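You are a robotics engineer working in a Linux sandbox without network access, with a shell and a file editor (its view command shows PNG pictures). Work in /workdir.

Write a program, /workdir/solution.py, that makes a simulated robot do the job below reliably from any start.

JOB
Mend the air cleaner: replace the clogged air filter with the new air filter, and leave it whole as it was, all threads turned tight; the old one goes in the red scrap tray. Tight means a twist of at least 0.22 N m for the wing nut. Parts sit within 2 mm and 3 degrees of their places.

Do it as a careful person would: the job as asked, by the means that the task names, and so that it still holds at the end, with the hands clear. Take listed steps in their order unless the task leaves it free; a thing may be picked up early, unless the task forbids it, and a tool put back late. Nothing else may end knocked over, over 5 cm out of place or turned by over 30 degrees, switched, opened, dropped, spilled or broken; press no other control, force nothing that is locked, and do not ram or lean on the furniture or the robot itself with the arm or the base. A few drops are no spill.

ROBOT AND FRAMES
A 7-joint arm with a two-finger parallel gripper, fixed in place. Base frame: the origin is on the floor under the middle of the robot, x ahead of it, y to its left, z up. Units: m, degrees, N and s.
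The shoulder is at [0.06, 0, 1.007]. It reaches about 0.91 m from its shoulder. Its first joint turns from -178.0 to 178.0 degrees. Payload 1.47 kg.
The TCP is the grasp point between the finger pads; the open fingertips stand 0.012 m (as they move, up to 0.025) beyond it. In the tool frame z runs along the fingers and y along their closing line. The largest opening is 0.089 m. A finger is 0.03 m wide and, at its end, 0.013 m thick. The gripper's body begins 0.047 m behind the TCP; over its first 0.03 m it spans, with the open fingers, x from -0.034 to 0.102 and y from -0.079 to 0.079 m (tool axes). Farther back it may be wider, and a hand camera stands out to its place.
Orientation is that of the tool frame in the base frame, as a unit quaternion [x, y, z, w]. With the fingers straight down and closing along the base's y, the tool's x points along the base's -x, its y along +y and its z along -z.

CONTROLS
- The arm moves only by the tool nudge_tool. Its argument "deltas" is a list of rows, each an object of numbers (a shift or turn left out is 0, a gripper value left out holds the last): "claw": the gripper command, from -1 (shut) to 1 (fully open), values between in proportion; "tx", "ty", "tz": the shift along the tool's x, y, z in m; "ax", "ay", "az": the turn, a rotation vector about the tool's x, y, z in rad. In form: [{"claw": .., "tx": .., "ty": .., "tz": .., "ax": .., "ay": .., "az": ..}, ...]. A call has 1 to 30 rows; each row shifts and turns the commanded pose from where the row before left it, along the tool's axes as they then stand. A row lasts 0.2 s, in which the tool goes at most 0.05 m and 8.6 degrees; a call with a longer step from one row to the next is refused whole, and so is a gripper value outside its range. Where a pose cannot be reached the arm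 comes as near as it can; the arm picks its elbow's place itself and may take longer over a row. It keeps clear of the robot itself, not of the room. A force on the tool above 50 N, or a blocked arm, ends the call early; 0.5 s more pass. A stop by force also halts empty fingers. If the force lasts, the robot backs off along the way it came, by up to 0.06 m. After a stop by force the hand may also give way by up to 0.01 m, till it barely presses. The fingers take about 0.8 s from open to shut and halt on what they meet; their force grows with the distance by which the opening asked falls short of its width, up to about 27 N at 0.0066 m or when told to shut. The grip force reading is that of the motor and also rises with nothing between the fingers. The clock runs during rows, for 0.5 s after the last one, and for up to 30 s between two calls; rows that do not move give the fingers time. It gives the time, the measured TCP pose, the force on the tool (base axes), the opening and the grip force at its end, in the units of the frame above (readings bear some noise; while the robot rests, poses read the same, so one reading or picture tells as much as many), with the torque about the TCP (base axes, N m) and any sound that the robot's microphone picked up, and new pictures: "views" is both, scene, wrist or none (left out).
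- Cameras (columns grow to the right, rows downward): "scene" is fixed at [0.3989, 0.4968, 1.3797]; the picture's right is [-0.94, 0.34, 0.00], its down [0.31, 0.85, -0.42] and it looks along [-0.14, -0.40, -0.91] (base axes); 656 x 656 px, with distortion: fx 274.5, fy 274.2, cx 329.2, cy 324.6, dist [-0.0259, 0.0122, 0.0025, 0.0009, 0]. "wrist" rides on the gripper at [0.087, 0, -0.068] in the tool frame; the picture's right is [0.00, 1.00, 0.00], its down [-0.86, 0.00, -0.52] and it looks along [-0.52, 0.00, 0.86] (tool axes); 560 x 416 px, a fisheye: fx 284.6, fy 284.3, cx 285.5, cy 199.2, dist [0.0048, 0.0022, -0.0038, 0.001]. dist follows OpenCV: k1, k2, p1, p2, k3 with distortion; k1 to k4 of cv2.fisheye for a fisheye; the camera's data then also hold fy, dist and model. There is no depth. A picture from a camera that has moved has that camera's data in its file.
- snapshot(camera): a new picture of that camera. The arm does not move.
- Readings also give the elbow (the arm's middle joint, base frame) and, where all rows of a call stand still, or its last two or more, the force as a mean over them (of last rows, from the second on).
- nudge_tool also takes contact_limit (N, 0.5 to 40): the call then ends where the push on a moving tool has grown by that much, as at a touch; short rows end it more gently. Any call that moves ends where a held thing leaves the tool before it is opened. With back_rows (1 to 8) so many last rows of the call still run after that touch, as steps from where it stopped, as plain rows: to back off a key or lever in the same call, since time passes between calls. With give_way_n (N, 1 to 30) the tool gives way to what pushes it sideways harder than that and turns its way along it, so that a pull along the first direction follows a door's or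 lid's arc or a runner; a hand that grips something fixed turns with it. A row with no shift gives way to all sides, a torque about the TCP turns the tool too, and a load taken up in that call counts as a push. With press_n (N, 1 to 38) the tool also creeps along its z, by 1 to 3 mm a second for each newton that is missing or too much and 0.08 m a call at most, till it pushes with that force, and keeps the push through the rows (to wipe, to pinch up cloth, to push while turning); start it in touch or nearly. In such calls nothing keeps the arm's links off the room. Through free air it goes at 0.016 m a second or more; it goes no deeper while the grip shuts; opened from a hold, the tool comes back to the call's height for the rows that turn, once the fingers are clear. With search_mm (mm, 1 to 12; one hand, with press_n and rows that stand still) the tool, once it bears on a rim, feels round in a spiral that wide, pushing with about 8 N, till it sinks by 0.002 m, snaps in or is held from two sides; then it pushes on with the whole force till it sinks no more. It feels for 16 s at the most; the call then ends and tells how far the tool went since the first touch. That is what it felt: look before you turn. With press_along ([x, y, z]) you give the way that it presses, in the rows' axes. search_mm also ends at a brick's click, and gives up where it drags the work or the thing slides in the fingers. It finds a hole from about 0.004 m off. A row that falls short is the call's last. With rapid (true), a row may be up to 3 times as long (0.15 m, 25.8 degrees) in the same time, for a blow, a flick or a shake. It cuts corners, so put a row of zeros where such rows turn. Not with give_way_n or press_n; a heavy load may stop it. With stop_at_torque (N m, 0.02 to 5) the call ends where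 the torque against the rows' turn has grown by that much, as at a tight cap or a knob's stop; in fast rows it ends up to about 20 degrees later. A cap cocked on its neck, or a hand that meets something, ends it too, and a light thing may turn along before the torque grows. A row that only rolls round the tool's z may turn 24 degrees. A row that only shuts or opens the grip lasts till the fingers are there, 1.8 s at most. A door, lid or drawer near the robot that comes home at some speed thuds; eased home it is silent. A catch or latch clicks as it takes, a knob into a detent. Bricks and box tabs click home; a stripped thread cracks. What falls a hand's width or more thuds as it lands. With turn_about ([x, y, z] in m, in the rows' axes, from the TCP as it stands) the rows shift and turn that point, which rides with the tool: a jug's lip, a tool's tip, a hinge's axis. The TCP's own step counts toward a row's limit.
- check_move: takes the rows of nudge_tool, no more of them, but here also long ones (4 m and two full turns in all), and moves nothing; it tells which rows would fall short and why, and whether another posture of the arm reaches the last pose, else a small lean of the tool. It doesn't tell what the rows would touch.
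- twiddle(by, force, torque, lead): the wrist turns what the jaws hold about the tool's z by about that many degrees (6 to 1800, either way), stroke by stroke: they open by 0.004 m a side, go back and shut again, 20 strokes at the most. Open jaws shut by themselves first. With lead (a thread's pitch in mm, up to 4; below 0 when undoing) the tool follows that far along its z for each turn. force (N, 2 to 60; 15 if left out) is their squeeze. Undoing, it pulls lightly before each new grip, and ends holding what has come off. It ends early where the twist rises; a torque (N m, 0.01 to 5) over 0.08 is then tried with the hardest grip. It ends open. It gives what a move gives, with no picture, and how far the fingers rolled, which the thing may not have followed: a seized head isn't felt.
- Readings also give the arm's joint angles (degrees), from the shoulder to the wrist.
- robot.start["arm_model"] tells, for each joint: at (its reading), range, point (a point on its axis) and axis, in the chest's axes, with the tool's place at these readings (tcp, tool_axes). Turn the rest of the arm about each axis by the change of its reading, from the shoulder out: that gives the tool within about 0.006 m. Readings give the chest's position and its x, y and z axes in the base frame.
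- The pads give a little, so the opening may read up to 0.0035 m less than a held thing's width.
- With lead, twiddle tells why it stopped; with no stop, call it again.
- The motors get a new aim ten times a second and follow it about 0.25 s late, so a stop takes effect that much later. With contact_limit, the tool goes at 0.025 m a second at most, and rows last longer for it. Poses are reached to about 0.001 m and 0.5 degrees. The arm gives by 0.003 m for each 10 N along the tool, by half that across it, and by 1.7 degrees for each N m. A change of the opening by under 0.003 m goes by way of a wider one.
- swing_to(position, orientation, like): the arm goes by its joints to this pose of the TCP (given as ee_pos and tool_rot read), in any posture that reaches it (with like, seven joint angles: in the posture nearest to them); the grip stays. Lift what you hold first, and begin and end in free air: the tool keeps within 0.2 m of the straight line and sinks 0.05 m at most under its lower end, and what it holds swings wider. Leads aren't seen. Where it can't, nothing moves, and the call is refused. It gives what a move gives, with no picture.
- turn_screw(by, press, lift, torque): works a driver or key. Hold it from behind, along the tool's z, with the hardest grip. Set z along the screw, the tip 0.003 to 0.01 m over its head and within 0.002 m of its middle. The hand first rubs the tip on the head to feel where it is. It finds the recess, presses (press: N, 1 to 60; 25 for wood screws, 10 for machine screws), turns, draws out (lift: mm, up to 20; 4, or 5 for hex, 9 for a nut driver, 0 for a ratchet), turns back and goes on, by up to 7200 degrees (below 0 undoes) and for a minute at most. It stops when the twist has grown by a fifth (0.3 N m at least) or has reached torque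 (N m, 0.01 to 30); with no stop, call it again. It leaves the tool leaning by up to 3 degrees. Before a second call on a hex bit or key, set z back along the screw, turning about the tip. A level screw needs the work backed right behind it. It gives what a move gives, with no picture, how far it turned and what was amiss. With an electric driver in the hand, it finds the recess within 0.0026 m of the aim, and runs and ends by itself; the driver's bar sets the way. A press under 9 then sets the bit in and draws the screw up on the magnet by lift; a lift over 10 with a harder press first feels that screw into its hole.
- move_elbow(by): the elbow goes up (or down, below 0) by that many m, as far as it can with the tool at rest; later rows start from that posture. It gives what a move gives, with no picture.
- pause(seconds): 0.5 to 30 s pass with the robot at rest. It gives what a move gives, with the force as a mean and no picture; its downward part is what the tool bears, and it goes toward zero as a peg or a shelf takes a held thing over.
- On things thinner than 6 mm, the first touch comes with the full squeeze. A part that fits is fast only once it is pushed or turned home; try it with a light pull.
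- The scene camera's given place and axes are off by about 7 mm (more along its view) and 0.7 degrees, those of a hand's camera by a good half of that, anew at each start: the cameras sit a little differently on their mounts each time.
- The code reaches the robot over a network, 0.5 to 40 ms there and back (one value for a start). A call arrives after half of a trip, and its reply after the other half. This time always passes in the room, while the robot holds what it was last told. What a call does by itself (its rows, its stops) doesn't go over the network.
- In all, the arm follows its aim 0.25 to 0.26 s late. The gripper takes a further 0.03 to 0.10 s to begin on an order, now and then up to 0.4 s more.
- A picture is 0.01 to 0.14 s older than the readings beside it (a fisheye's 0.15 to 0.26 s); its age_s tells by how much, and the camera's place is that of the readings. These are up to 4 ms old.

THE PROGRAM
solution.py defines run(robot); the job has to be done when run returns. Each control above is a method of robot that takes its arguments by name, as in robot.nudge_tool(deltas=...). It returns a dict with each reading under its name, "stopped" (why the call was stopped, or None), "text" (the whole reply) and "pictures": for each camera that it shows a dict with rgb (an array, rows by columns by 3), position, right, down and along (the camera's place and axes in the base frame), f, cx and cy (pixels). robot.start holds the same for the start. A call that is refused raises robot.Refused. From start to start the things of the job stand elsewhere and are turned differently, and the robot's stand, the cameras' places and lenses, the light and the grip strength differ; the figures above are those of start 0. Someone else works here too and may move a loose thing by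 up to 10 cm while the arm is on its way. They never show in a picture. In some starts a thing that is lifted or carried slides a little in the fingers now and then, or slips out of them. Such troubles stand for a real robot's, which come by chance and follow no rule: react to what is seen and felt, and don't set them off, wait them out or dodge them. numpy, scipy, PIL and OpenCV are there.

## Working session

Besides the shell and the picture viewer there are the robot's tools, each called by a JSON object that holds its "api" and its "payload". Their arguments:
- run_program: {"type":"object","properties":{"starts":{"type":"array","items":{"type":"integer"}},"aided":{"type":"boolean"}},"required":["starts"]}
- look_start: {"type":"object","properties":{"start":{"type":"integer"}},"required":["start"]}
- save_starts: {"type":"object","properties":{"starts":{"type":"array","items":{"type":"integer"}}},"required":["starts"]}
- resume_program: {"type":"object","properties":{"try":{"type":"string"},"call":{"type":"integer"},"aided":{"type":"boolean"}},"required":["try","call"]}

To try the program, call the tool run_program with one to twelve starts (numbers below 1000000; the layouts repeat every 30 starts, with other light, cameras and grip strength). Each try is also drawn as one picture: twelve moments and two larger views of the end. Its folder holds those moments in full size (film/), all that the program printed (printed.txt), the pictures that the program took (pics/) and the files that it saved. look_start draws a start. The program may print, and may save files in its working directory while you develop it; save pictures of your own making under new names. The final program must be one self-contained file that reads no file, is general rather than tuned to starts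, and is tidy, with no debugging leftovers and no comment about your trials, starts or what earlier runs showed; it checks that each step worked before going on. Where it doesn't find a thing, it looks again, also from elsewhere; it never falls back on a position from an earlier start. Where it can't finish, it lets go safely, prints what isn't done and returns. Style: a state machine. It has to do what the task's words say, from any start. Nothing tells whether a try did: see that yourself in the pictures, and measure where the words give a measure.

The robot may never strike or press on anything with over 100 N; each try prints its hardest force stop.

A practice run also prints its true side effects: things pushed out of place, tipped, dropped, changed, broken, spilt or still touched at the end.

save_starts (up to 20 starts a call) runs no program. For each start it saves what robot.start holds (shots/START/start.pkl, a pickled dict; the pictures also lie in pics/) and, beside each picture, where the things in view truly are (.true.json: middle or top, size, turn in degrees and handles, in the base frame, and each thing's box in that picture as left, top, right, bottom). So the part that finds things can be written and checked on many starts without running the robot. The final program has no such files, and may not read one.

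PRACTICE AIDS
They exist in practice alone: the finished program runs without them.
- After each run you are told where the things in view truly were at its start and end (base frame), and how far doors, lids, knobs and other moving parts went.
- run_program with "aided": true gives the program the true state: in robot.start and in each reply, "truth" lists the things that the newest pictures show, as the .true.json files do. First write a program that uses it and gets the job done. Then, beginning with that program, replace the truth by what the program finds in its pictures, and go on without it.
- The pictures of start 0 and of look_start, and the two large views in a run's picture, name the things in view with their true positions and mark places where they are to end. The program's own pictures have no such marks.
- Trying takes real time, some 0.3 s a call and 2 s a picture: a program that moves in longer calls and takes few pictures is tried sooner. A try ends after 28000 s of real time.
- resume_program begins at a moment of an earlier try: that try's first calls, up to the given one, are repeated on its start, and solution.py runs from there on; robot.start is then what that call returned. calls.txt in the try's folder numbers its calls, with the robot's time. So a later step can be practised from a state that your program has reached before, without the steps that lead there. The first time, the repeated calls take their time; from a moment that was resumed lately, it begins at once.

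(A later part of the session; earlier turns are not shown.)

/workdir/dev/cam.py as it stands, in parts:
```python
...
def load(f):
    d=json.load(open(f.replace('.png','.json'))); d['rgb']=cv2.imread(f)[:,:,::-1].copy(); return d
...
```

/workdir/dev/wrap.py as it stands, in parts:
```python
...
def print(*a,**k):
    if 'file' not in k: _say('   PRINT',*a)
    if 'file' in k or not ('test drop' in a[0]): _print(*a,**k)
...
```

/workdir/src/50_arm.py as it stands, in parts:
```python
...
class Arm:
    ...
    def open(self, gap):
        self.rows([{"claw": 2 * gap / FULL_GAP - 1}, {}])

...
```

```bash
cd /workdir; cat src/50_arm.py src/70_job.py
```

```text
# ---------------------------------------------------------------- the arm

WRIST_BACK, WRIST_SIDE = 0.247, 0.076
EASY_SPAN, FULL_SPAN = 0.620, 0.634
MAX_ROLL = 145.0


class Trouble(Exception):
    """A step did not work as planned."""


class Slip(Trouble):
    """A held part has left the fingers."""


PALM = np.vstack([box(np.linspace(-0.034, 0.102, 7), np.linspace(-0.079, 0.079, 7), [-0.047]), box([0.12], (-0.03, 0.03), [-0.06]),
                  *(ring(0.06, z, 8)[0] for z in (-0.13, -0.2, -0.26))])


def finger_points(gap):
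    """Points on the open fingers, in the tool's axes."""
    return np.vstack([box((-0.015, 0.0, 0.015), (-gap / 2 - out, gap / 2 + out), [z])
                      for out, z in ((0.0, tips(gap)), (0.013, tips(gap)), (0.018, 0.0), (0.04, -0.025))])


class Arm:
    """Moves given as a point, the azimuth of the camera's side of the hand, and a lean toward that side."""

    def __init__(self, robot):
        self.robot = robot
        self.now = robot.start
        self.mount = np.zeros(6)
        self.shoulder = np.array(robot.start["chest position"]) + robot.start["arm_model"]["point"][1]

    @property
    def pos(self):
        return np.array(self.now["ee_pos"], float)

    @property
    def rot(self):
        return Rotation.from_quat(self.now["tool_rot"]).as_matrix()

    @property
    def az(self):
        return azimuth(self.rot[:, 1]) + 90.0

    @property
    def lean(self):
        return float(np.degrees(np.arcsin(self.rot[2, 0])))

    @property
    def gap(self):
        return self.now["finger_gap"]

    def bearing(self, point):
        v = np.asarray(point)[..., :2] - self.shoulder[:2]
        return np.degrees(np.arctan2(v[..., 1], v[..., 0]))

    def roll_at(self, point, az):
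        """About the reading of the last joint in this pose."""
        return wrap(self.bearing(point) - az)

    def span(self, point, az, lean):
        """How far the wrist is from the shoulder in this pose."""
        axis = down(az, lean)[:, 2]
        v = self.shoulder - (point - axis * WRIST_BACK)
        along = v @ axis
        return np.hypot(along, np.linalg.norm(v - along[..., None] * axis, axis=-1) - WRIST_SIDE)

    def least_lean(self, point, az):
        leans = sorted(np.arange(-30.0, 31.0, 2.0), key=abs)
        return min(leans, key=lambda lean: max(self.span(point, az, lean), FULL_SPAN))

    def within_reach(self, point, az, lean):
        """The point, drawn toward the shoulder as far as the arm needs."""
        for _ in range(100):
            if self.span(point, az, lean) <= FULL_SPAN:
                break
            point = point - 0.003 * heading(self.bearing(point))
        return point

    def call(self, control, **arguments):
        self.now = getattr(self.robot, control)(**arguments)
        return self.now["stopped"]

    def rows(self, rows, **options):
        for first in range(0, len(rows), 30):
            stopped = self.call("nudge_tool", deltas=rows[first:first + 30], **options)
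            if stopped and "left the tool" in stopped:
                raise Slip("a part slipped out of the fingers")
            if stopped:
                return stopped
        return None

    def turn_to(self, point, az):
        """The change of azimuth to this pose that keeps the last joint in its range."""
        roll = self.roll_at(self.pos, self.az)
        roll += 360 * round((self.now["joint angles"][6] - roll) / 360)
        if abs(wrap(az - self.az)) < 8:
            return wrap(az - self.az)
        return wrap(self.bearing(point) - self.bearing(self.pos)) - (self.roll_at(point, az) - roll)

    def line(self, point, az, lean, step):
        start, az0, lean0, change = self.pos, self.az, self.lean, self.turn_to(point, az)
        count = int(max(np.linalg.norm(point - start) / step, np.hypot(change, lean - lean0) / 7.5)) + 1
        rows, here, rot = [], start, self.rot
        for part in np.arange(1, count + 1) / count:
            there, angles = start + (point - start) * part, (az0 + change * part, lean0 + (lean - lean0) * part)
            if part < 1 and np.hypot(change, lean - lean0) > 10:
                there = self.within_reach(there, *angles)
            aim = down(*angles)
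            values = np.r_[rot.T @ (there - here), Rotation.from_matrix(rot.T @ aim).as_rotvec()]
            rows.append(dict(zip(("tx", "ty", "tz", "ax", "ay", "az"), map(float, values))))
            here, rot = there, aim
        return rows

    def go(self, point, az=None, lean=None, step=0.03):
        """Goes in a straight line through free air."""
        az, lean = self.az if az is None else az, self.lean if lean is None else lean
        for _ in range(2):
            stopped = self.rows(self.line(point, az, lean, step) + [{}] * 2)
            if stopped:
                raise Trouble(stopped)
            if np.linalg.norm(self.pos - point) < 0.006 and abs(wrap(self.az - az)) < 3:
                return
        raise Trouble("the arm fell short of its aim")

    def settle(self, point, az, lean, within=0.0006):
        """Goes to a pose nearby and takes up the play of the joints with small shifts."""
        if np.linalg.norm(self.pos - point) > 0.002 or max(abs(wrap(self.az - az)), abs(self.lean - lean)) > 0.7:
            self.go(point, az, lean)
        for _ in range(4):
            if flat(self.pos, point) < within and abs(self.pos[2] - point[2]) < within + 0.0003:
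                return
            shift = 0.6 * self.rot.T @ (point - self.pos)
            self.rows([dict(zip(("tx", "ty", "tz"), map(float, shift))), {}, {}])

    def feel(self, point, az, lean, force, step=0.002):
        """Goes slowly toward a point and tells whether it met something on the way."""
        return bool(self.rows(self.line(point, az, lean, step), contact_limit=force))

    def roll(self, deg, step=22.5, **options):
        """Rolls the hand, clockwise from above."""
        count = int(np.ceil(abs(deg) / step))
        return self.rows([{"az": float(np.radians(deg) / count)}] * count + [{}], **options)

    def swing(self, point, az, lean):
        """Goes by the joints into a posture with the elbow up."""
        like = [self.bearing(point), 10, 0, 85, 0, 85, self.roll_at(point, az)]
        stopped = self.call("swing_to", position=[float(v) for v in point], like=[float(v) for v in like],
                            orientation=[float(v) for v in Rotation.from_matrix(down(az, lean)).as_quat()])
        if stopped:
            raise Trouble(stopped)

    def open(self, gap):
        self.rows([{"claw": 2 * gap / FULL_GAP - 1}, {}])

    def shut(self):
        self.rows([{"claw": -1.0}, {}, {}])

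    def weight(self):
        """The mean downward force on the tool at rest."""
        self.call("pause", seconds=0.5)
        return -self.now.get("mean force", self.now["contact_force"])[2]

    def twist(self):
        """The mean torque against a clockwise roll."""
        readings = []
        for _ in range(4):
            self.call("pause", seconds=0.5)
            readings.append(self.now["ft_torque"][2])
        return float(np.mean(readings))

    def look(self):
        """A picture of the hand's camera, taken once the arm is at rest."""
        self.call("nudge_tool", deltas=[{}], views="wrist")
        half = self.gap / 2
        hand = [box((-0.04, 0.05), (-0.08, 0.08), (-0.06, -0.047))]
        for side in (-1, 1):
            hand.append(box((-0.016, 0.016), (side * (half - 0.001), side * (half + 0.016)), (-0.03, tips(self.gap) + 0.001)))
            hand.append(box((-0.02, 0.02), (side * (half + 0.004), side * (half + 0.04)), (-0.047, -0.018)))
        return View(self.now["pictures"]["wrist"], self.mount, [solid @ self.rot.T + self.pos for solid in hand])


# ---------------------------------------------------------------- the job

UNDO, DO_UP = -1, 1
STROKE_END = 90.0
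ON_HUB, PINCH_GAP = 0.0342, 0.008
NEXT_STEP = {
    (OLD_FILTER, LID, WING_NUT): "unscrew",
    (OLD_FILTER, LID): "remove_cover",
    (OLD_FILTER,): "scrap_old",
    (): "fit_filter",
    (NEW_FILTER,): "fit_cover",
    (NEW_FILTER, LID): "start_nut",
    (NEW_FILTER, LID, WING_NUT): "tighten",
}


class Job:
    """The state machine: each state is a method that does one step, checks it and names the next."""

    def __init__(self, robot):
        self.robot, self.arm = robot, Arm(robot)
        self.cleaner = self.tray = self.hands = None
        self.views = []
        self.stack = (OLD_FILTER, LID, WING_NUT)
        self.part = None
        self.tight_z = None

    def run(self):
        state, visits, troubles = "survey", Counter(), Counter()
        while state != "done":
            visits[state] += 1
            if visits[state] > 24 or max(troubles.values(), default=0) > 3:
                names = ", ".join(kind.name for kind in self.stack) or "nothing"
                print(f"Not done: stopped at the step '{state}'. On the cleaner: {names}.")
                return
            try:
                state = getattr(self, state)()
            except (Trouble, self.robot.Refused) as trouble:
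                print(f"{state}: {trouble}")
                troubles[self.stack, self.part, str(trouble)] += 1
                if self.hands:
                    self.let_go(isinstance(trouble, Slip))
                state = "recover" if self.part else state
        print("The air cleaner is mended.")

    def let_go(self, slipped):
        """Puts down what the fingers hold, or opens them, and takes the hand up."""
        arm, hands = self.arm, self.hands
        try:
            if hands.holding() and not slipped:
                hands.lift()
                hands.park()
        except (Trouble, self.robot.Refused) as trouble:
            print(f"putting down: {trouble}")
        if hands.hold:
            hands.places[hands.hold.kind], hands.hold = hands.foot(), None
        try:
            arm.open(min(arm.gap + 0.015, FULL_GAP))
            hands.rise()
        except (Trouble, self.robot.Refused) as trouble:
            print(f"withdrawing: {trouble}")

    def restack(self, stack):
        """Records what is on the cleaner and gives the step that follows from it."""
        self.stack = stack
        parts = [solid + (kind.seat - BENCH_Z) * UP for kind in stack for solid in kind.solids]
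        self.hands.bench.put("cleaner", BASE + parts, self.cleaner)
        return NEXT_STEP[stack]

    def take_on(self, kind):
        """Makes a part the one in work; it no longer counts as being on the cleaner."""
        self.part = kind
        self.hands.places.setdefault(kind, self.hands.axis)
        self.restack(tuple(other for other in self.stack if other is not kind))

    def survey(self):
        """Finds the scrap tray with the scene camera, and the cleaner beside it with the hand's camera."""
        arm = self.arm
        scene = View(self.robot.snapshot(camera="scene")["pictures"]["scene"])
        guesses = [place for score, place, _ in find_trays(scene, arm.shoulder, 0.95, 3)
                   if score > 0.35 and 0.3 < flat(place, arm.shoulder) < 0.9]
        guesses += [arm.shoulder + 0.55 * heading(deg) for deg in (0, 40, 80, 120, -40, -80, -120)]
        arm.go(at(arm.pos, max(arm.pos[2], 1.12)))
        for guess in guesses:
            bearing = arm.bearing(guess)
            arm.swing(arm.within_reach(at(guess, 1.10) - 0.055 * heading(bearing), bearing, 22), bearing, 22)
            self.views = [arm.look()]
            score, tray, yaw = find_trays(self.views[0], guess, 0.4)[0]
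            self.cleaner = find_cleaner(self.views[0], tray) if score > 0.6 else None
            if self.cleaner is not None:
                self.tray = np.array([tray[0], tray[1], yaw])
                return "measure"
        raise Trouble("the air cleaner is not in sight")

    def measure(self):
        """Looks at the cleaner from all round, which fixes its axis and how the camera sits on the hand."""
        arm, views = self.arm, []
        for z, roll in ((1.02, 0), (0.96, 130), (0.90, 90), (0.90, 0), (0.90, -90), (0.96, -130)):
            point, az = at(self.cleaner, z), arm.bearing(self.cleaner) - roll
            lean = arm.least_lean(point, az)
            arm.go(arm.within_reach(point, az, lean), az, lean)
            views.append(arm.look())

        def place(values, view, part):
            view.remount(values[:6])
            return turn(UP, values[8 if part is PLATE else 9]), at(values[6:8], BENCH_Z if part is PLATE else WING_NUT.seat)

        spread = [0.004] * 3 + [0.007] * 3 + [0.01, 0.01, 5, 10]
        rough, _ = fit(place, [(view, PLATE) for view in views], [0] * 6 + [*self.cleaner, 0], spread, (12, 6, 3))
        nut = best_standing(views[3], NUT, [[*rough[6:8], yaw] for yaw in range(0, 180, 30)], WING_NUT.seat, 0.4)
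        if nut is None:
            raise Trouble("the wing nut does not show on the cleaner")
        sights = [(view, part) for view in views for part in (PLATE, NUT)]
        values, agrees = fit(place, sights, [*rough[:9], nut[2]], spread, (5, 3, 2, 2))
        if agrees < 0.6:
            raise Trouble("the views of the cleaner do not agree")
        arm.mount, self.cleaner = values[:6], values[6:9]
        self.views += views
        for view in self.views:
            view.remount(arm.mount)
        return "chart"

    def chart(self):
        """Charts the bench from the views so far, with the tray and the new filter on it."""
        axis = at(self.cleaner, 0)
        bench = Bench(axis, self.cleaner[2])
        self.hands = Handler(self.arm, axis, bench)
        self.hands.note(SCRAP_TRAY, self.tray)
        self.restack(self.stack)
        bench.chart(self.views)
        for view in self.views[1:]:
            pose = find_part(NEW_FILTER, view, bench, axis, 0.4)
            if pose is not None:
                self.hands.note(NEW_FILTER, pose)
                break
        else:
            self.hands.locate(NEW_FILTER)
        bench.chart(self.views)
        return "unscrew"

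    def nut_on_stud(self):
        """The height and the wings' azimuth of the nut on the stud, or None."""
        arm, axis = self.arm, self.hands.axis
        az = arm.az if abs(arm.roll_at(axis, arm.az)) < MAX_ROLL else arm.bearing(axis)
        self.hands.travel(at(axis, 0.915), az, 0)
        if arm.gap < 0.04:
            arm.open(0.05)
        view = arm.look()
        fits = [fit(lambda values, *_: (turn(UP, values[1]), at(axis, values[0])), [(view, NUT)],
                    [WING_NUT.seat + 0.003, yaw], [0.004, 15], (8, 4, 2)) for yaw in range(0, 180, 30)]
        values, agrees = max(fits, key=lambda f: f[1])
        return values if agrees > 0.5 else None

    def pinch_nut(self, sense):
        """Pinches the wings of the nut on the stud, the wrist at the start of a stroke; gives the TCP's height."""
        arm, axis = self.arm, self.hands.axis
        seen = self.nut_on_stud()
        if seen is None:
            raise Trouble("the wing nut is not on the stud")
        z, wings = seen
        az = arm.bearing(axis) - sense * (wrap(sense * arm.roll_at(axis, wings) + 50, 180) - 50)
        arm.go(at(axis, 0.915), az, 0)
        arm.open(PINCH_GAP)
        arm.settle(at(axis, z + ON_HUB + 0.012), az, 0)
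        met = arm.feel(at(axis, z + ON_HUB - 0.004), az, 0, 2.0, step=0.001)
        if not met or abs(arm.pos[2] - z - ON_HUB) > 0.003:
            raise Trouble("the fingertips did not come down on the nut's hub")
        height = arm.pos[2] + 0.001
        self.regrip(height, az)
        return height

    def regrip(self, height, az):
        self.arm.settle(at(self.hands.axis, height), az, 0, 0.0006)
        self.arm.shut()
        if abs(self.arm.gap - BY_WINGS.width) > 0.002:
            raise Trouble("the fingers did not close on the nut's wings")

    def next_stroke(self, sense, height):
        """Lets go of the wings, rolls back by half a turn and pinches them again."""
        az = self.arm.az + 180 * sense
        self.arm.open(0.05)
        self.arm.roll(-180 * sense)
        self.regrip(height, az)

    def stroke_left(self, sense):
        return STROKE_END - sense * self.arm.roll_at(self.hands.axis, self.arm.az)

    def nut_is_caught(self):
        """Tries the pinched nut with a light pull."""
        arm, start = self.arm, self.arm.pos[2]
        for pulls in range(1, 7):
            arm.rows([{"tz": -0.0015}])
            if arm.weight() > 3.0:
                arm.rows([{"tz": 0.0015 * pulls}])
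                return True
            if arm.pos[2] > start + 0.003:
                break
        return False

    def unscrew(self):
        arm, hands = self.arm, self.hands
        self.take_on(WING_NUT)
        height = self.pinch_nut(UNDO)
        self.tight_z = self.tight_z or height
        for _ in range(24):
            stroke = self.stroke_left(UNDO)
            stopped = arm.roll(-stroke)
            if stopped or arm.gap > BY_WINGS.width + 0.003:
                raise Trouble("the wings slipped in the fingers")
            height += PITCH * stroke / 360
            if height > self.tight_z + 0.004 and not self.nut_is_caught():
                hands.hold = Hold(WING_NUT, BY_WINGS, np.array([0, 0, ON_HUB + 0.001]), 0.0)
                hands.lift()
                hands.note(WING_NUT, hands.park())
                return "remove_cover"
            self.next_stroke(UNDO, height)
        raise Trouble("the wing nut does not come off")

    def is_seated(self, kind):
        """Whether a picture shows the part in its place on the cleaner."""
        if kind is WING_NUT:
            return self.nut_on_stud() is not None
        seat, view = at(self.hands.axis, kind.seat), self.hands.view_from(self.hands.axis)
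        fits = [fit(lambda values, *_: (np.eye(3), values), [(view, kind.traces if kind is LID else kind.traces[:1])],
                    seat + up * UP, [0.002, 0.002, 0.002], (8, 4, 2)) for up in (0, 0.008, 0.018)]
        foot, agrees = max(fits, key=lambda f: f[1])
        return agrees > kind.least and flat(foot, seat) < 0.003 and abs(foot[2] - seat[2]) < 0.0035

    def is_scrapped(self, rot, foot):
        """Whether the clogged filter, lying so, is wholly in the tray."""
        tray = self.hands.places[SCRAP_TRAY]
        corners = (BARREL @ rot.T + foot - at(tray, TRAY_FLOOR)) @ turn(UP, tray[2])
        return corners[:, 2].min() < 0.007 and (abs(corners[:, :2]) < [TRAY_X + 0.003, TRAY_Y + 0.003]).all()

    def remove_cover(self):
        hands = self.hands
        self.take_on(LID)
        if not self.is_seated(LID):
            raise Trouble("the cover is not on its seat")
        _, az, lean = hands.parking(LID)
        hands.grasp(LID, at(hands.axis, LID.seat), az, lean)
        hands.note(LID, hands.park())
        return "scrap_old"

    def scrap_old(self):
        hands = self.hands
        self.take_on(OLD_FILTER)
        if not self.is_seated(OLD_FILTER):
            raise Trouble("the clogged filter is not on its seat")
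        _, az, lean = hands.stance(OLD_FILTER, at(hands.places[SCRAP_TRAY], TRAY_FLOOR)[None])
        hands.grasp(OLD_FILTER, at(hands.axis, OLD_FILTER.seat), az, lean)
        hands.scrap()
        view = self.arm.look()
        hands.bench.mark(OLD_FILTER, view)
        if likeness(OLD_FILTER, [view], np.eye(3), hands.places[OLD_FILTER] + OLD_FILTER.middle) < 0.3:
            raise Trouble("the clogged filter does not stand where it was set down")
        return self.scrapped()

    def scrapped(self):
        self.hands.bench.put("scrap", [turned((0.04, 0), (0.04, 0.076))], self.hands.places[OLD_FILTER])
        return "fit_filter"

    def fit_part(self, kind):
        self.take_on(kind)
        self.hands.pick(kind)
        self.hands.insert()
        return self.restack(self.stack + (kind,))

    def fit_filter(self):
        return self.fit_part(NEW_FILTER)

    def fit_cover(self):
        return self.fit_part(LID)

    def start_nut(self):
        arm, hands = self.arm, self.hands
        self.take_on(WING_NUT)
        hands.pick(WING_NUT)
        if abs(hands.hold.lean) > 2:
            raise Trouble("the wing nut must be taken anew with the hand upright")
        az = arm.bearing(hands.axis) + 140
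        hands.carry(at(hands.axis, STUD_TOP), az, 0)
        hands.travel(hands.tcp_for(at(hands.axis, STUD_TOP + 0.015), az), az, 0)
        for offset in SEARCH[:7]:
            hands.check_hold()
            arm.settle(hands.tcp_for(at(hands.axis + offset, STUD_TOP + 0.009), az), az, 0)
            if not arm.feel(hands.tcp_for(at(hands.axis + offset, STUD_TOP - 0.004), az), az, 0, 2.0, step=0.001):
                raise Trouble("the wing nut did not meet the stud")
            arm.rows([{"tz": 0.001}])
            arm.roll(280, step=12, stop_at_torque=0.2)
            if self.nut_is_caught():
                hands.release()
                return self.restack(self.stack + (WING_NUT,))
            arm.go(arm.pos + 0.008 * UP)
        raise Trouble("the wing nut does not take the thread")

    def tighten(self):
        arm = self.arm
        height = self.pinch_nut(DO_UP)
        for _ in range(24):
            stroke = self.stroke_left(DO_UP)
            while self.stroke_left(DO_UP) > 5:
                step = 22.5 if height > self.tight_z + 0.0015 else 8
                if not arm.roll(self.stroke_left(DO_UP), step, stop_at_torque=0.2):
                    break
                if self.snug():
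                    arm.open(0.03)
                    return "inspect"
            height = max(height - PITCH * stroke / 360, self.tight_z)
            self.next_stroke(DO_UP, height)
        raise Trouble("the wing nut does not get tight")

    def snug(self):
        """Turns on by small steps while the nut resists, and tells whether it became tight."""
        arm = self.arm
        for steps in range(1, 11):
            arm.roll(5)
            twist = arm.twist()
            if twist > TIGHT:
                return True
            if twist < 0.1 and steps >= 3:
                break
        return False

    def inspect(self):
        seen = self.nut_on_stud()
        if seen is None or abs(seen[0] - WING_NUT.seat) > 0.002:
            raise Trouble("the wing nut is not down on the cover")
        self.hands.rise()
        return "done"

    def recover(self):
        """Finds out where the part in work is, and takes it up and sets it right if it has fallen."""
        hands, kind = self.hands, self.part
        self.take_on(kind)
        hands.bench.things.pop(kind, None)
        if flat(hands.places[kind], hands.axis) < 0.08 and self.is_seated(kind):
            return self.restack(self.stack + (kind,))
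        rot, foot, views = hands.search(kind)
        if kind is OLD_FILTER:
            if self.is_scrapped(rot, foot):
                return self.scrapped()
            hands.rescue(kind, rot, foot)
            hands.scrap()
            return "recover"
        upright = abs(rot[2, 2]) > 0.9 if kind is NEW_FILTER else rot[2, 2] > 0.9
        pose = find_part(kind, views[1], hands.bench, foot, 0.03) if upright else None
        if pose is not None and not any(flat(point, pose) < 0.03 for point, _ in hands.missed):
            hands.note(kind, pose)
            return NEXT_STEP[self.stack]
        hands.rescue(kind, rot, foot)
        hands.park()
        hands.missed.clear()
        return "recover"


def run(robot):
    Job(robot).run()
```

```bash
cd /workdir; cat src/60_hands.py
```

```text
# ---------------------------------------------------------------- handling the parts

AZIMUTHS = np.arange(0.0, 360.0, 15.0)
LEANS = (0, 5, -5, 10, -10, 15, 20, 25, 30, 35, 40, 45, 50)
WIDE_LEANS = np.arange(-55.0, 81.0, 5.0)
SEARCH = [np.zeros(3)] + [radius * heading(deg) for radius, gap in ((0.0015, 60), (0.003, 45)) for deg in range(0, 360, gap)]


@dataclass
class Hold:
    """A part in the fingers."""

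    kind: Kind
    grip: Grip
    foot: np.ndarray            # in the tool's axes
    lean: float                 # that of the hand when the part is upright
    fallen: bool = False        # taken up as it lay
    bias: np.ndarray = 0.0      # the camera's error in foot and lean

    def base(self, lean):
        """The point under the part's middle and level with its lowest point, in the tool's axes, at a lean of the hand."""
        upright, up = down(0, self.lean), down(0, lean)[2]
        corners = (np.vstack(self.kind.solids) - self.kind.middle) @ upright
        return self.foot + self.kind.middle @ upright + up * (corners @ up).min()


def comfort(clear):
    """What the room around the hand is worth."""
    return np.minimum(clear, 0.025) + 3 * np.minimum(clear, 0.008)


class Handler:
    """Finds, picks, carries, sets down and inserts the parts around the cleaner."""

    def __init__(self, arm, axis, bench):
        self.arm, self.axis, self.bench = arm, axis, bench
        self.places = {}
        self.hold = None
        self.missed = []

    def note(self, kind, pose):
        self.places[kind] = pose
        self.bench.put(kind, kind.solids, pose)

    def review(self, view, but=None):
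        """Follows the things on the bench that someone has moved, and tells whether there were any."""
        moved = False
        for kind, pose in list(self.places.items()):
            if kind is not but and kind in self.bench.things:
                seen = find_part(kind, view, self.bench, pose, 0.16)
                if seen is not None and flat(seen, pose) > (0.035 if kind is SCRAP_TRAY else 0.01):
                    self.note(kind, seen)
                    moved = True
        return moved

    def stance(self, kind, feet, bonus=0.0, azimuths=AZIMUTHS):
        """Of these places and azimuths, the one that leaves the hand most room with least lean: foot, az, lean."""
        arm, hold, room = self.arm, self.hold, self.bench.room(kind)
        hand = np.vstack([PALM, finger_points((hold.grip if hold else kind.grip).opening)])
        over, bonus = at(self.axis, CARRY_Z), np.broadcast_to(bonus, len(feet))
        fallen = hold is not None and hold.fallen
        best = (-np.inf, None)
        for lean in sorted(WIDE_LEANS, key=lambda lean: abs(lean - hold.lean)) if fallen else [hold.lean] if hold else LEANS:
            cost = abs(lean) * (0.01 if kind is WING_NUT and not hold else 0.0006)
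            cost += 0.004 * max(abs(lean - hold.lean) - kind.rocks, 0) if fallen else 0
            for az in azimuths:
                tcp = self.tcp_for(feet, az, lean) if hold else feet + kind.grip.offset(az, lean)
                roll = arm.roll_at(tcp, az)
                score = bonus - cost - 0.00003 * abs(roll) - 0.0005 * max(abs(lean) - 35, 0) * abs(np.sin(np.radians(roll)))
                fine = (abs(roll) <= MAX_ROLL) & (arm.span(tcp, az, lean) <= EASY_SPAN) & (score + comfort(1.0) > best[0])
                fine &= tcp[:, 2] + (PALM @ down(az, lean)[2]).min() > BENCH_Z + 0.006
                if kind is not WING_NUT and not fallen:
                    fine &= (abs(arm.roll_at(over, az)) <= MAX_ROLL) & (abs(arm.roll_at(over, az) - roll) < 90)
                    fine &= arm.span(over, az, lean) <= FULL_SPAN
                if fine.any():
                    score = score[fine] + comfort(room(tcp[fine][:, None] + hand @ down(az, lean).T).min(1))
                    if score.max() > best[0]:
                        best = (score.max(), (feet[fine][np.argmax(score)], az, lean))
        if best[1] is None:
            raise Trouble(f"the hand cannot get at a place for the {kind.name}")
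        return best[1]

    def parking(self, kind):
        """A free place that is near the cleaner and in easy reach."""
        spots, margins = self.bench.free_spots(kind.radius, kind)
        if not len(spots):
            raise Trouble(f"no room for the {kind.name}")
        far = np.linalg.norm((spots - self.axis)[:, :2], axis=1)
        strain = np.maximum(self.arm.span(spots + kind.grip.offset(0, 0), 0, 0) - EASY_SPAN + 0.015, 0)
        margins = np.minimum(margins, 0.045 if self.hold and self.hold.fallen else 0.02)
        return self.stance(kind, spots, margins - 0.04 * far - (3.0 if kind is WING_NUT else 0.2) * strain)

    def cruise(self):
        """The height at which the hand crosses the bench."""
        return CARRY_Z + (0.025 if self.hold and self.hold.fallen else 0.0)

    def in_front(self, point, z):
        """A point at that height, brought forward from the board to the cleaner's line."""
        back = self.bench.grid.rot[:, 1]
        return at(point - back * max((at(point, 0) - self.axis) @ back, 0.0), z)

    def go(self, point, az, lean):
        self.keep()
        self.arm.go(self.arm.within_reach(point, az, lean), az, lean)

    def rise(self):
        """Goes up, warily until the fingers are clear of what is around them."""
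        arm = self.arm
        clear = max(arm.pos[2] + 0.025, STUD_TOP + 0.03 if flat(arm.pos, self.axis) < 0.04 else 0.0)
        if clear < self.cruise() - 0.015 and arm.feel(at(arm.pos, clear), arm.az, arm.lean, 12.0, step=0.005):
            raise Trouble("the hand is held back")
        if arm.pos[2] < self.cruise() - 0.005:
            self.go(at(arm.pos, self.cruise()), arm.az, arm.lean)

    def travel(self, point, az, lean):
        """Goes up, across with little lean and warily down to a point. Wide turns are made away from the board."""
        arm, z = self.arm, self.cruise()
        if flat(point, arm.pos) > 0.015 or abs(arm.turn_to(point, az)) > 25 or abs(lean - arm.lean) > 3:
            self.rise()
            slight = np.clip(lean, -30, 35)
            if abs(arm.lean) > 37:
                self.go(arm.pos, arm.az, np.clip(arm.lean, -30, 35))
            if abs(arm.turn_to(point, az)) > 25:
                place = self.in_front(max(arm.pos, point, key=lambda end: flat(end, self.axis)) if self.hold else self.axis, z)
                if flat(arm.pos, place) > 0.03:
                    self.go(place, arm.az, arm.lean)
                self.go(place, az, slight)
            for leg in sorted({slight, lean}, key=abs):
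                self.go(at(point, max(z, point[2])), az, leg)
        self.keep()
        if point[2] < min(arm.pos[2], z) - 0.01:
            if arm.feel(point, az, lean, 5.0, step=0.005):
                raise Trouble("something is in the hand's way")
        elif np.linalg.norm(point - arm.pos) > 0.003 or abs(wrap(az - arm.az)) > 2:
            arm.go(point, az, lean)

    def view_from(self, place):
        """A picture from over a place, the hand turned the way that has room."""
        point = self.in_front(at(place, 0), self.cruise())
        az = self.arm.az if abs(self.arm.roll_at(point, self.arm.az)) < 100 else self.arm.bearing(point)
        lean = self.arm.least_lean(point, az)
        self.travel(self.arm.within_reach(point, az, lean), az, lean)
        return self.check_hold() if self.hold else self.arm.look()

    def lookouts(self, kind):
        """The place where a thing last was, then places along the bench."""
        along = self.bench.grid.rot[:, 0]
        last = [at(self.places[kind], 0)] if kind in self.places else []
        return last + [self.axis + shift * along for shift in (-0.12, 0.12, 0.0, -0.26, 0.3)]

    def locate(self, kind):
        """Looks for a thing that stands on the bench."""
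        for place in self.lookouts(kind):
            pose = find_part(kind, self.view_from(place), self.bench, place, 0.25)
            if pose is not None:
                self.note(kind, pose)
                return pose
        raise Trouble(f"the {kind.name} does not stand in sight")

    def look_round(self, place):
        """Pictures of a place from three sides."""
        arm, views = self.arm, []
        point = self.in_front(place, CARRY_Z + 0.025)
        for roll in sorted((-75, 0, 75), reverse=bool(arm.roll_at(arm.pos, arm.az) > 0)):
            az = arm.bearing(point) - roll
            lean = arm.least_lean(point, az)
            (self.go if views else self.travel)(arm.within_reach(point, az, lean), az, lean)
            views.append(arm.look())
        return views

    def search(self, kind):
        """Looks for a lost part, however it lies; gives its turn, its foot and the pictures."""
        for place in self.lookouts(kind):
            for _ in range(2):
                views = self.look_round(place)
                self.review(views[1], kind)
                rot, foot, merit = find_fallen(kind, views, self.bench, place)
                near, place = flat(foot + rot @ kind.middle, place) < 0.06, foot + rot @ kind.middle
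                if merit > 0.4 and near:
                    self.places[kind] = place
                    return rot, foot, views
                if merit < 0.2:
                    break
        raise Trouble(f"the {kind.name} is not in sight")

    def pick(self, kind):
        """Picks a standing part off the bench, looking again on the way down."""
        arm, pose = self.arm, self.places[kind]
        for _ in range(6):
            azimuths = pose[2] + np.array([0.0, 180.0]) if kind is WING_NUT else AZIMUTHS
            foot, az, lean = self.stance(kind, at(pose, BENCH_Z)[None], azimuths=azimuths)
            for height in (0.11, 0.045):
                self.travel(arm.within_reach(foot + kind.grip.offset(az, lean) + height * UP, az, lean), az, lean)
                view = arm.look()
                seen = find_part(kind, view, self.bench, pose, 0.15)
                if seen is None:
                    pose = self.locate(kind)
                    break
                turned_by = wrap(seen[2] - az, 180) if kind is WING_NUT else 0
                moved, pose, foot = flat(seen, pose), seen, at(seen, BENCH_Z)
                self.note(kind, pose)
                if moved > 0.012 or abs(turned_by) > 12 or (height > 0.1 and self.review(view, kind)):
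                    break
                az += turned_by
            else:
                return self.grasp(kind, foot, az, lean)
        raise Trouble(f"the {kind.name} does not stay in place")

    def grasp(self, kind, foot, az, lean):
        """Takes a standing part by its usual grip and lifts it."""
        arm, grip = self.arm, kind.grip
        tcp = foot + grip.offset(az, lean)
        self.missed.append((tcp, down(az, lean)))
        self.travel(tcp + 0.04 * UP, az, lean)
        arm.open(grip.opening)
        arm.settle(tcp + 0.028 * UP, az, lean, 0.001)
        if arm.feel(tcp, az, lean, 3.0, step=0.004):
            raise Trouble(f"the fingers struck something at the {kind.name}")
        arm.settle(tcp, az, lean)
        arm.shut()
        if abs(arm.gap - grip.width) > min(0.004, 0.6 * grip.width):
            raise Trouble(f"the fingers did not close on the {kind.name}")
        self.hold = Hold(kind, grip, arm.rot.T @ (foot - arm.pos) * [1, 0, 1], arm.lean)
        self.missed.clear()
        self.bench.things.pop(kind, None)
        seen = self.sight_hold(arm.look())
        if seen is not None:
            self.hold.bias = seen - [*self.hold.foot, self.hold.lean]
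        self.lift()

    def ways_to_hold(self, kind, rot, foot):
        """The grasps of a fallen part, each as its cost, its hold and the hand's point, azimuth and lean."""
        axis = rot[:, 2]
        first = azimuth(axis if abs(axis[2]) < 0.9 or kind is not WING_NUT else rot[:, 0])
        ends = [(axis, foot)] + [(-axis, foot + FILTER_H * axis)] * (kind.traces is FILTER)
        for (axis, foot), grip, az in product(ends, kind.grips, first + AZIMUTHS):
            closing = down(az)[:, 1]
            misfit = np.degrees(np.arcsin(abs(axis @ closing)) if grip.across is None else np.arccos(abs(rot[:, grip.across] @ closing)))
            tilt = np.degrees(np.arctan2(axis @ heading(az), axis[2]))
            for lean in WIDE_LEANS[WIDE_LEANS <= 55] if misfit <= grip.misfit else ():
                against = wrap(lean + tilt)
                if grip.leans[0] <= abs(against) <= grip.leans[1]:
                    height, pad = grip.meeting(against)
                    left = max(abs(against - np.clip(against, -30, 70)) - kind.rocks, 0)
                    cost = 0.0005 * (abs(lean) + misfit) + 0.0001 * abs(against) + 0.0015 * left
                    upright = against if misfit < 25 else lean
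                    hold = Hold(kind, grip, pad - height * down(0, upright)[2], upright, fallen=True)
                    yield cost, hold, foot + height * axis - down(az, lean) @ pad, az, lean

    def rescue(self, kind, rot, foot):
        """Takes up a fallen part by the grasp that has most room and lets it be stood up best."""
        arm, room = self.arm, self.bench.room(kind)

        def clear(points):
            return min(room(points).min(), points[..., 2].min() - BENCH_Z)

        def worth(cost, hold, tcp, az, lean):
            hand = down(az, lean)
            path = tcp - np.array([0.0, 0.03, 0.065])[:, None, None] * hand[:, 2]
            if abs(arm.roll_at(tcp, az)) > MAX_ROLL or arm.span(tcp, az, lean) > FULL_SPAN:
                return -np.inf
            palm, fingers = clear(path + PALM @ hand.T), clear(path + finger_points(hold.grip.opening) @ hand.T)
            tried = sum(np.linalg.norm(tcp - point) < 0.015 and np.trace(hand.T @ turned_to) > 2.85 for point, turned_to in self.missed)
            return comfort(palm) + 10 * min(fingers, 0.003) - cost - 0.05 * tried if palm > 0.003 and fingers > -0.006 else -np.inf

        score, hold, tcp, az, lean = max(((worth(*way), *way[1:]) for way in self.ways_to_hold(kind, rot, foot)), key=lambda way: way[0])
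        if score == -np.inf:
            raise Trouble(f"the hand cannot get at the {kind.name}")
        self.missed.append((tcp, down(az, lean)))
        ready = tcp - 0.065 * down(az, lean)[:, 2]
        arm.open(hold.grip.opening)
        self.travel(ready, az, lean)
        arm.settle(ready, az, lean, 0.001)
        if arm.feel(tcp, az, lean, 2.0, step=0.003) and np.linalg.norm(arm.pos - tcp) > 0.006:
            arm.feel(ready, az, lean, 10.0, step=0.005)
            raise Trouble(f"the fingers struck something at the {kind.name}")
        arm.shut()
        self.hold = hold
        self.lift()

    def holding(self):
        return self.hold is not None and self.arm.gap > 0.4 * self.hold.grip.width

    def keep(self):
        if self.hold and not self.holding():
            raise Slip(f"the {self.hold.kind.name} is not in the fingers")

    def sight_hold(self, view):
        """The foot and the lean of the held part as its outline gives them, or None."""
        arm, hold = self.arm, self.hold
        if hold.kind is WING_NUT or hold.fallen:
            return None

        def place(values, *_):
            return arm.rot @ down(0, values[3]).T, arm.pos + arm.rot @ values[:3]

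        values, agrees = fit(place, [(view, hold.kind.traces)], np.r_[hold.foot, hold.lean] + hold.bias,
                             [0.004, 0.001, 0.004, 4], (10, 6, 3, 2))
        return values if agrees > hold.kind.least else None

    def check_hold(self):
        """Makes sure that the part is still in the fingers and follows a slide; gives the picture."""
        arm, hold = self.arm, self.hold
        view = arm.look()
        self.keep()
        seen = self.sight_hold(view)
        if seen is not None:
            seen -= hold.bias
            if np.linalg.norm(seen[:3] - hold.foot) > 0.0012 or abs(seen[3] - hold.lean) > 1.5:
                hold.foot, hold.lean = seen[:3] * [1, 0, 1], seen[3]
        view.fingers += [solid @ (arm.rot @ down(0, hold.lean).T).T + self.foot() for solid in hold.kind.solids]
        return view

    def lift(self):
        self.rise()
        self.check_hold()

    def tcp_for(self, foot, az, lean=None):
        lean = self.hold.lean if lean is None else lean
        return foot - down(az, lean) @ self.hold.base(lean)

    def foot(self):
        return self.arm.pos + self.arm.rot @ self.hold.foot

    def carry(self, foot, az, lean):
        """Brings the held part over a point; gives a picture."""
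        tcp = self.tcp_for(foot, az, lean)
        self.travel(self.arm.within_reach(at(tcp, max(tcp[2], self.cruise())), az, lean), az, lean)
        return self.check_hold()

    def release(self):
        arm, hold = self.arm, self.hold
        self.places[hold.kind], self.hold = self.foot(), None
        arm.open(max(hold.grip.opening, 0.02))
        if hold.grip.beside:
            arm.feel(arm.pos - 0.07 * arm.rot[:, 2], arm.az, arm.lean, 10.0, step=0.005)
        self.rise()

    def set_down(self, foot, az, lean):
        """Lowers the held part until it bears, and lets go."""
        arm, name = self.arm, self.hold.kind.name
        self.travel(self.tcp_for(foot + 0.025 * UP, az, lean), az, lean)
        self.check_hold()
        lean = lean if self.hold.fallen else self.hold.lean
        tcp = self.tcp_for(foot, az, lean)
        if not arm.feel(tcp - 0.02 * UP, az, lean, 2.0):
            raise Trouble(f"the {name} did not touch down")
        if arm.pos[2] > tcp[2] + 0.015:
            raise Trouble(f"something is in the way of the {name}")
        self.release()

    def park(self):
        """Sets the held part down on a free place of the bench; gives that place."""
        for _ in range(4):
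            foot, az, lean = self.parking(self.hold.kind)
            if not self.review(self.carry(foot, az, lean)):
                break
        self.set_down(foot, az, lean)
        return np.array([foot[0], foot[1], az])

    def scrap(self):
        """Sets the held part down in the middle of the tray."""
        for _ in range(4):
            foot, az, lean = self.stance(self.hold.kind, at(self.places[SCRAP_TRAY], TRAY_FLOOR)[None])
            seen = find_part(SCRAP_TRAY, self.carry(foot, az, lean), self.bench, foot, 0.2)
            self.note(SCRAP_TRAY, self.locate(SCRAP_TRAY) if seen is None else seen)
            if flat(self.places[SCRAP_TRAY], foot) < 0.012:
                return self.set_down(foot, az, lean)
        raise Trouble("the scrap tray does not stay in place")

    def insert(self):
        """Lowers the held part over the stud to its seat, feeling round for the way in, and lets go."""
        arm, az, kind = self.arm, self.arm.az, self.hold.kind
        self.carry(at(self.axis, STUD_TOP + 0.02), az, self.hold.lean)
        arm.settle(self.tcp_for(at(self.axis, STUD_TOP + 0.02), az), az, self.hold.lean, 0.002)
        if arm.feel(self.tcp_for(at(self.axis, kind.seat + 0.028), az), az, self.hold.lean, 4.0, step=0.005):
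            raise Trouble(f"the {kind.name} caught on the stud")
        for offset in SEARCH:
            self.check_hold()
            arm.settle(self.tcp_for(at(self.axis + offset, kind.seat + 0.024), az), az, self.hold.lean)
            arm.feel(self.tcp_for(at(self.axis + offset, kind.seat - 0.004), az), az, self.hold.lean, 4.0)
            self.check_hold()
            if self.foot()[2] < kind.seat + 0.003:
                return self.release()
            arm.go(arm.pos + 0.012 * UP)
        raise Trouble(f"the {kind.name} does not go down on its seat")
```

```bash
cd /workdir; ls dev runs | head -120; cat dev/mk.sh dev/mki.sh dev/ed.py dev/ev.sh dev/f.sh dev/board.py; cat dev/pv.py; nproc; free -g
```

```text
dev:
board.py
cal11.pkl
cam.py
crop.py
drops.py
e1.py
e2.py
e3.py
e4.py
e5.py
e6.py
e7.py
e8.py
e9.py
ed.py
ev.sh
f.sh
inject.py
kin.py
lg.sh
lib0.py
mk.sh
mki.sh
mont.py
pv.py
short.sh
wrap.py

runs:
003_start0
004_start0
005_start0
006_start0
007_start0
008_start0
009_start0
010_start31
010_start32
010_start33
010_start36
010_start37
010_start42
010_start43
010_start47
010_start49
010_start52
010_start55
010_start58
011_start32
011_start33
011_start34
011_start35
011_start36
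011_start38
011_start39
011_start42
011_start50
011_start54
011_start55
011_start59
012_start32
012_start36
012_start39
012_start42
013_start42
014_start32
014_start33
014_start36
014_start39
015_start30
015_start31
015_start33
015_start34
015_start35
015_start36
015_start37
015_start38
016_start40
016_start41
016_start42
016_start44
016_start45
016_start46
016_start48
016_start51
017_start40
017_start44
018_start41
018_start45
018_start46
018_start48
019_start41
020_start41
021_start41
#!/bin/bash
cd /workdir; cat src/*.py dev/wrap.py > solution.py; python3 -m pyflakes solution.py 2>/dev/null | grep -v "redefinition" | head; python3 -c "import ast;ast.parse(open('solution.py').read())"
#!/bin/bash
# mki.sh SEED 'DROPS dict'
cd /workdir; (cat src/*.py dev/wrap.py; echo "SEED=$1"; echo "DROPS=$2"; cat dev/inject.py) > solution.py; python3 -c "import ast;ast.parse(open('solution.py').read())"
def sub(f,a,b,n=1):
    f='/workdir/src/'+f if '/' not in f else f
    s=open(f).read(); assert a in s,(f,a); open(f,'w').write(s.replace(a,b,n))
def cut(f,a,b,new):
    f='/workdir/src/'+f if '/' not in f else f
    s=open(f).read(); i=s.index(a); j=s.index(b,i) if b else len(s); open(f,'w').write(s[:i]+new+s[j:])
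#!/bin/bash
# ev.sh run : events
awk '/^[0-9]+ t=/{n=$1} /^DROP|FOUND|RESCUE|LETGO|PRINT|Error|Traceback/{print n, $0} /TRUE/{if($NF>8)print n,$0}' runs/$1/log.txt | sed -E 's/ +/ /g; s/; the commanded pose.*//' | cut -c1-${2:-130}
#!/bin/bash
awk -v a=$2 -v b=$3 '/^[0-9]+ t=/{n=$1} n>=a&&n<=b' runs/$1/log.txt | grep -E "^[0-9]|HELD|${5:-HELD}" | sed -E "s/ ff=[0-9.]+//; s/\{'views': 'wrist'\}//; s/'contact_limit'/cl/; s/stopped in //; s/t=[0-9.]+ //; s/ Tz=-?0\.0[0-9]?//; s/([0-9]+) [a-z_]+\//\1 /; s/; the commanded.*//; s/the force on the tool changed.*/touch/; s/ +/ /g" | cut -c1-${4:-170}
import pickle,sys,glob,numpy as np
for r in sys.argv[1:]:
    L=pickle.load(open(f'{r}/log.pkl','rb')); last={}; out=[]
    for d in L['views']:
        for t in d['truth'] or []:
            if t['name'] in('air cleaner leaflet','short socket wrench','oil plunger','red scrap tray'):
                c=np.array(t['centre']); n=t['name']
                if n in last and np.linalg.norm(c-last[n][0])>.0015: out.append(f"{n[-7:]} {last[n][1]}-{d['call']}: {np.linalg.norm(c-last[n][0])*1e3:.0f}mm")
                last[n]=(c,d['call'])
    if out: print(r[5:],out)
import sys,glob,time; sys.path.insert(0,'/workdir/dev')
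from cam import load,true
exec(''.join(open(f).read() for f in sorted(glob.glob('/workdir/src/[0-4]*.py'))))
np.set_printoptions(precision=4, suppress=True, linewidth=170)
STARTS=[31,32,33,36,37,42,43,47,49,52,55,58]
def pics(s): return sorted(glob.glob(f'/workdir/runs/010_start{s}/pics/*wrist.png'))[1:]
def draw(view,items,box=None,sc=3,pad=15):
    pts=[(view.project(p),c) for p,c in items if len(p)]
    if box is None:
        a=np.vstack([p for p,c in pts]); box=np.r_[np.maximum(a.min(0)-pad,0),a.max(0)+pad].astype(int)
    x0,y0,x1,y1=box
    im=cv2.resize(view.rgb[y0:y1,x0:x1,::-1].astype(np.uint8),None,fx=sc,fy=sc,interpolation=cv2.INTER_CUBIC)
    for p,c in pts:
        for u in p: cv2.circle(im,tuple(np.round(((u-[x0,y0]+.5)*sc-.5)*16).astype(int).tolist()),14,c,-1,cv2.LINE_AA,4)
    return im
def sheet(ims,cols,out='/tmp/m.png'):
    h=max(i.shape[0] for i in ims); w=max(i.shape[1] for i in ims); rows=(len(ims)+cols-1)//cols
    M=np.zeros((rows*h,cols*w,3),np.uint8)
    for k,im in enumerate(ims): M[k//cols*h:k//cols*h+im.shape[0],k%cols*w:k%cols*w+im.shape[1]]=im
    cv2.imwrite(out,M)
import pickle
S11=[32,33,36,42,55,34,35,38,39,50,59]
def views11(s): return [View(p,None,f) for p,f,_ in pickle.load(open(f'/workdir/runs/011_start{s}/log.pkl','rb'))]
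def runlog(r):
    L=pickle.load(open(f'/workdir/runs/{r}/log.pkl','rb')); fs=sorted(glob.glob(f'/workdir/runs/{r}/pics/*wrist.png'),key=lambda f:int(f.split('/')[-1].split('_')[0]))[1:]
    assert len(fs)==len(L['views']),(len(fs),len(L['views']))
    for d,f in zip(L['views'],fs): d['file']=f
    return L
def mkview(L,d):
    p=dict(d['picture']); p['rgb']=cv2.imread(d['file'])[:,:,::-1].copy(); return View(p,L['mount'],d['fingers'])
def mkbench(L):
    b=Bench(at(L['cleaner'],0),L['cleaner'][2]); b.like,b.unlike=L['bench']; return b
def tr(d,name):
    return next((t for t in d['truth'] or [] if t['name']==name),None)
def overlay(v,part,rot,shift,**k): return draw(v,[(t.seen(v,rot,shift)[0],(0,0,255)) for t in part],**k)
def cases(name,runs=None):
    for r in runs or [f'016_start{s}' for s in (40,41,42,44,45,46,48,51)]:
        L=runlog(r); ds=[d for d in L['views'] if 'drop' in d]
        for k in range(0,len(ds),3):
            if ds[k]['drop'][0]!=name: continue
            t=next((tr(d,name) for d in ds[k:k+3][::-1] if tr(d,name)),None)
            if t and t['centre'][2]>0.7:
                b=mkbench(L); b.things={ {x.name:x for x in (WING_NUT,LID,NEW_FILTER,OLD_FILTER,SCRAP_TRAY)}.get(n,n):s for n,s in ds[k]['drop'][2].items()}
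                yield r[-2:],[mkview(L,d) for d in ds[k:k+3]],b,ds[k]['drop'][1],t
2
               total        used        free      shared  buff/cache   available
Mem:               3           0           3           0           0           3
Swap:              0           0           0
```

```bash
cd /workdir; cat /tmp/t21.py; ls /tmp/*.py; ls runs/018*; python3 - <<'E'
import pickle
s=pickle.load(open('shots/0/start.pkl','rb'))
print(s['arm_model'])
E
```

```text
exec(open('/workdir/dev/pv.py').read())
K={'nut':(WING_NUT,'wing nut'),'lid':(LID,'air cleaner cover'),'new':(NEW_FILTER,'new air filter'),'old':(OLD_FILTER,'clogged air filter')}
kind,name=K[sys.argv[1]]; ims=[]
for s,vs,b,p,t in cases(name,sys.argv[2:]):
    t0=time.time(); rot,foot,q=find_fallen(kind,vs,b,p); c=foot+rot@kind.middle
    print(s,'err',np.round((c-t['centre'])*1e3),'tilt',round(np.degrees(np.arccos(rot[2,2]))),t['tilt'],'like',round(q,2),f'{time.time()-t0:.0f}s',flush=True)
    for v in vs:
        u=v.project(np.array(t['centre'])); R=45 if kind is WING_NUT else 90; x,y=np.clip(u-R,0,[560-2*R,416-2*R]).astype(int)
        ims.append(draw(v,[(Trace('marks',kind.shape).seen(v,rot,foot)[0][::2],(0,255,0))],box=(x,y,x+2*R,y+2*R),sc=90//R))
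sheet(ims,6)
/tmp/all.py
/tmp/e.py
/tmp/t.py
/tmp/t1.py
/tmp/t10.py
/tmp/t11.py
/tmp/t12.py
/tmp/t13.py
/tmp/t14.py
/tmp/t15.py
/tmp/t16.py
/tmp/t17.py
/tmp/t18.py
/tmp/t19.py
/tmp/t2.py
/tmp/t20.py
/tmp/t21.py
/tmp/t22.py
/tmp/t23.py
/tmp/t3.py
/tmp/t4.py
/tmp/t5.py
/tmp/t6.py
/tmp/t7.py
/tmp/t8.py
/tmp/t9.py
runs/018_start41:
calls.txt
film.png
log.pkl
log.txt
printed.txt
solution.py

runs/018_start45:
calls.txt
film.png
log.pkl
log.txt
printed.txt
solution.py

runs/018_start46:
calls.txt
film.png
log.pkl
log.txt
printed.txt
solution.py

runs/018_start48:
calls.txt
film.png
log.pkl
log.txt
printed.txt
solution.py
{'at': [64.81, -23.59, 0.35, 125.36, 0.14, 78.23, -114.9], 'range': [[-175.0, 175.0], [-116.0, 118.0], [-175.0, 175.0], [-3.0, 181.0], [-175.0, 175.0], [-95.0, 178.0], [-175.0, 175.0]], 'point': [[0.06, 0.0, 0.0], [0.06, 0.0, 0.0], [0.0101, -0.1061, 0.2685], [0.0303, -0.0624, 0.2895], [0.178, 0.2561, 0.2955], [0.178, 0.2561, 0.2955], [0.21, 0.3251, 0.1985]], 'axis': [[0.0, 0.0, 1.0], [-0.9049, 0.4257, 0.0], [-0.1703, -0.3621, 0.9165], [-0.9072, 0.4206, -0.0024], [0.4122, 0.8879, -0.2041], [-0.907, 0.4211, 0.0], [0.0, -0.0001, -1.0]], 'slides': [False, False, False, False, False, False, False], 'tcp': [0.21, 0.325, 0.0487], 'tool_axes': [[-1.0, 0.0, 0.0], [0.0, 1.0, -0.0001], [0.0, -0.0001, -1.0]]}
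```

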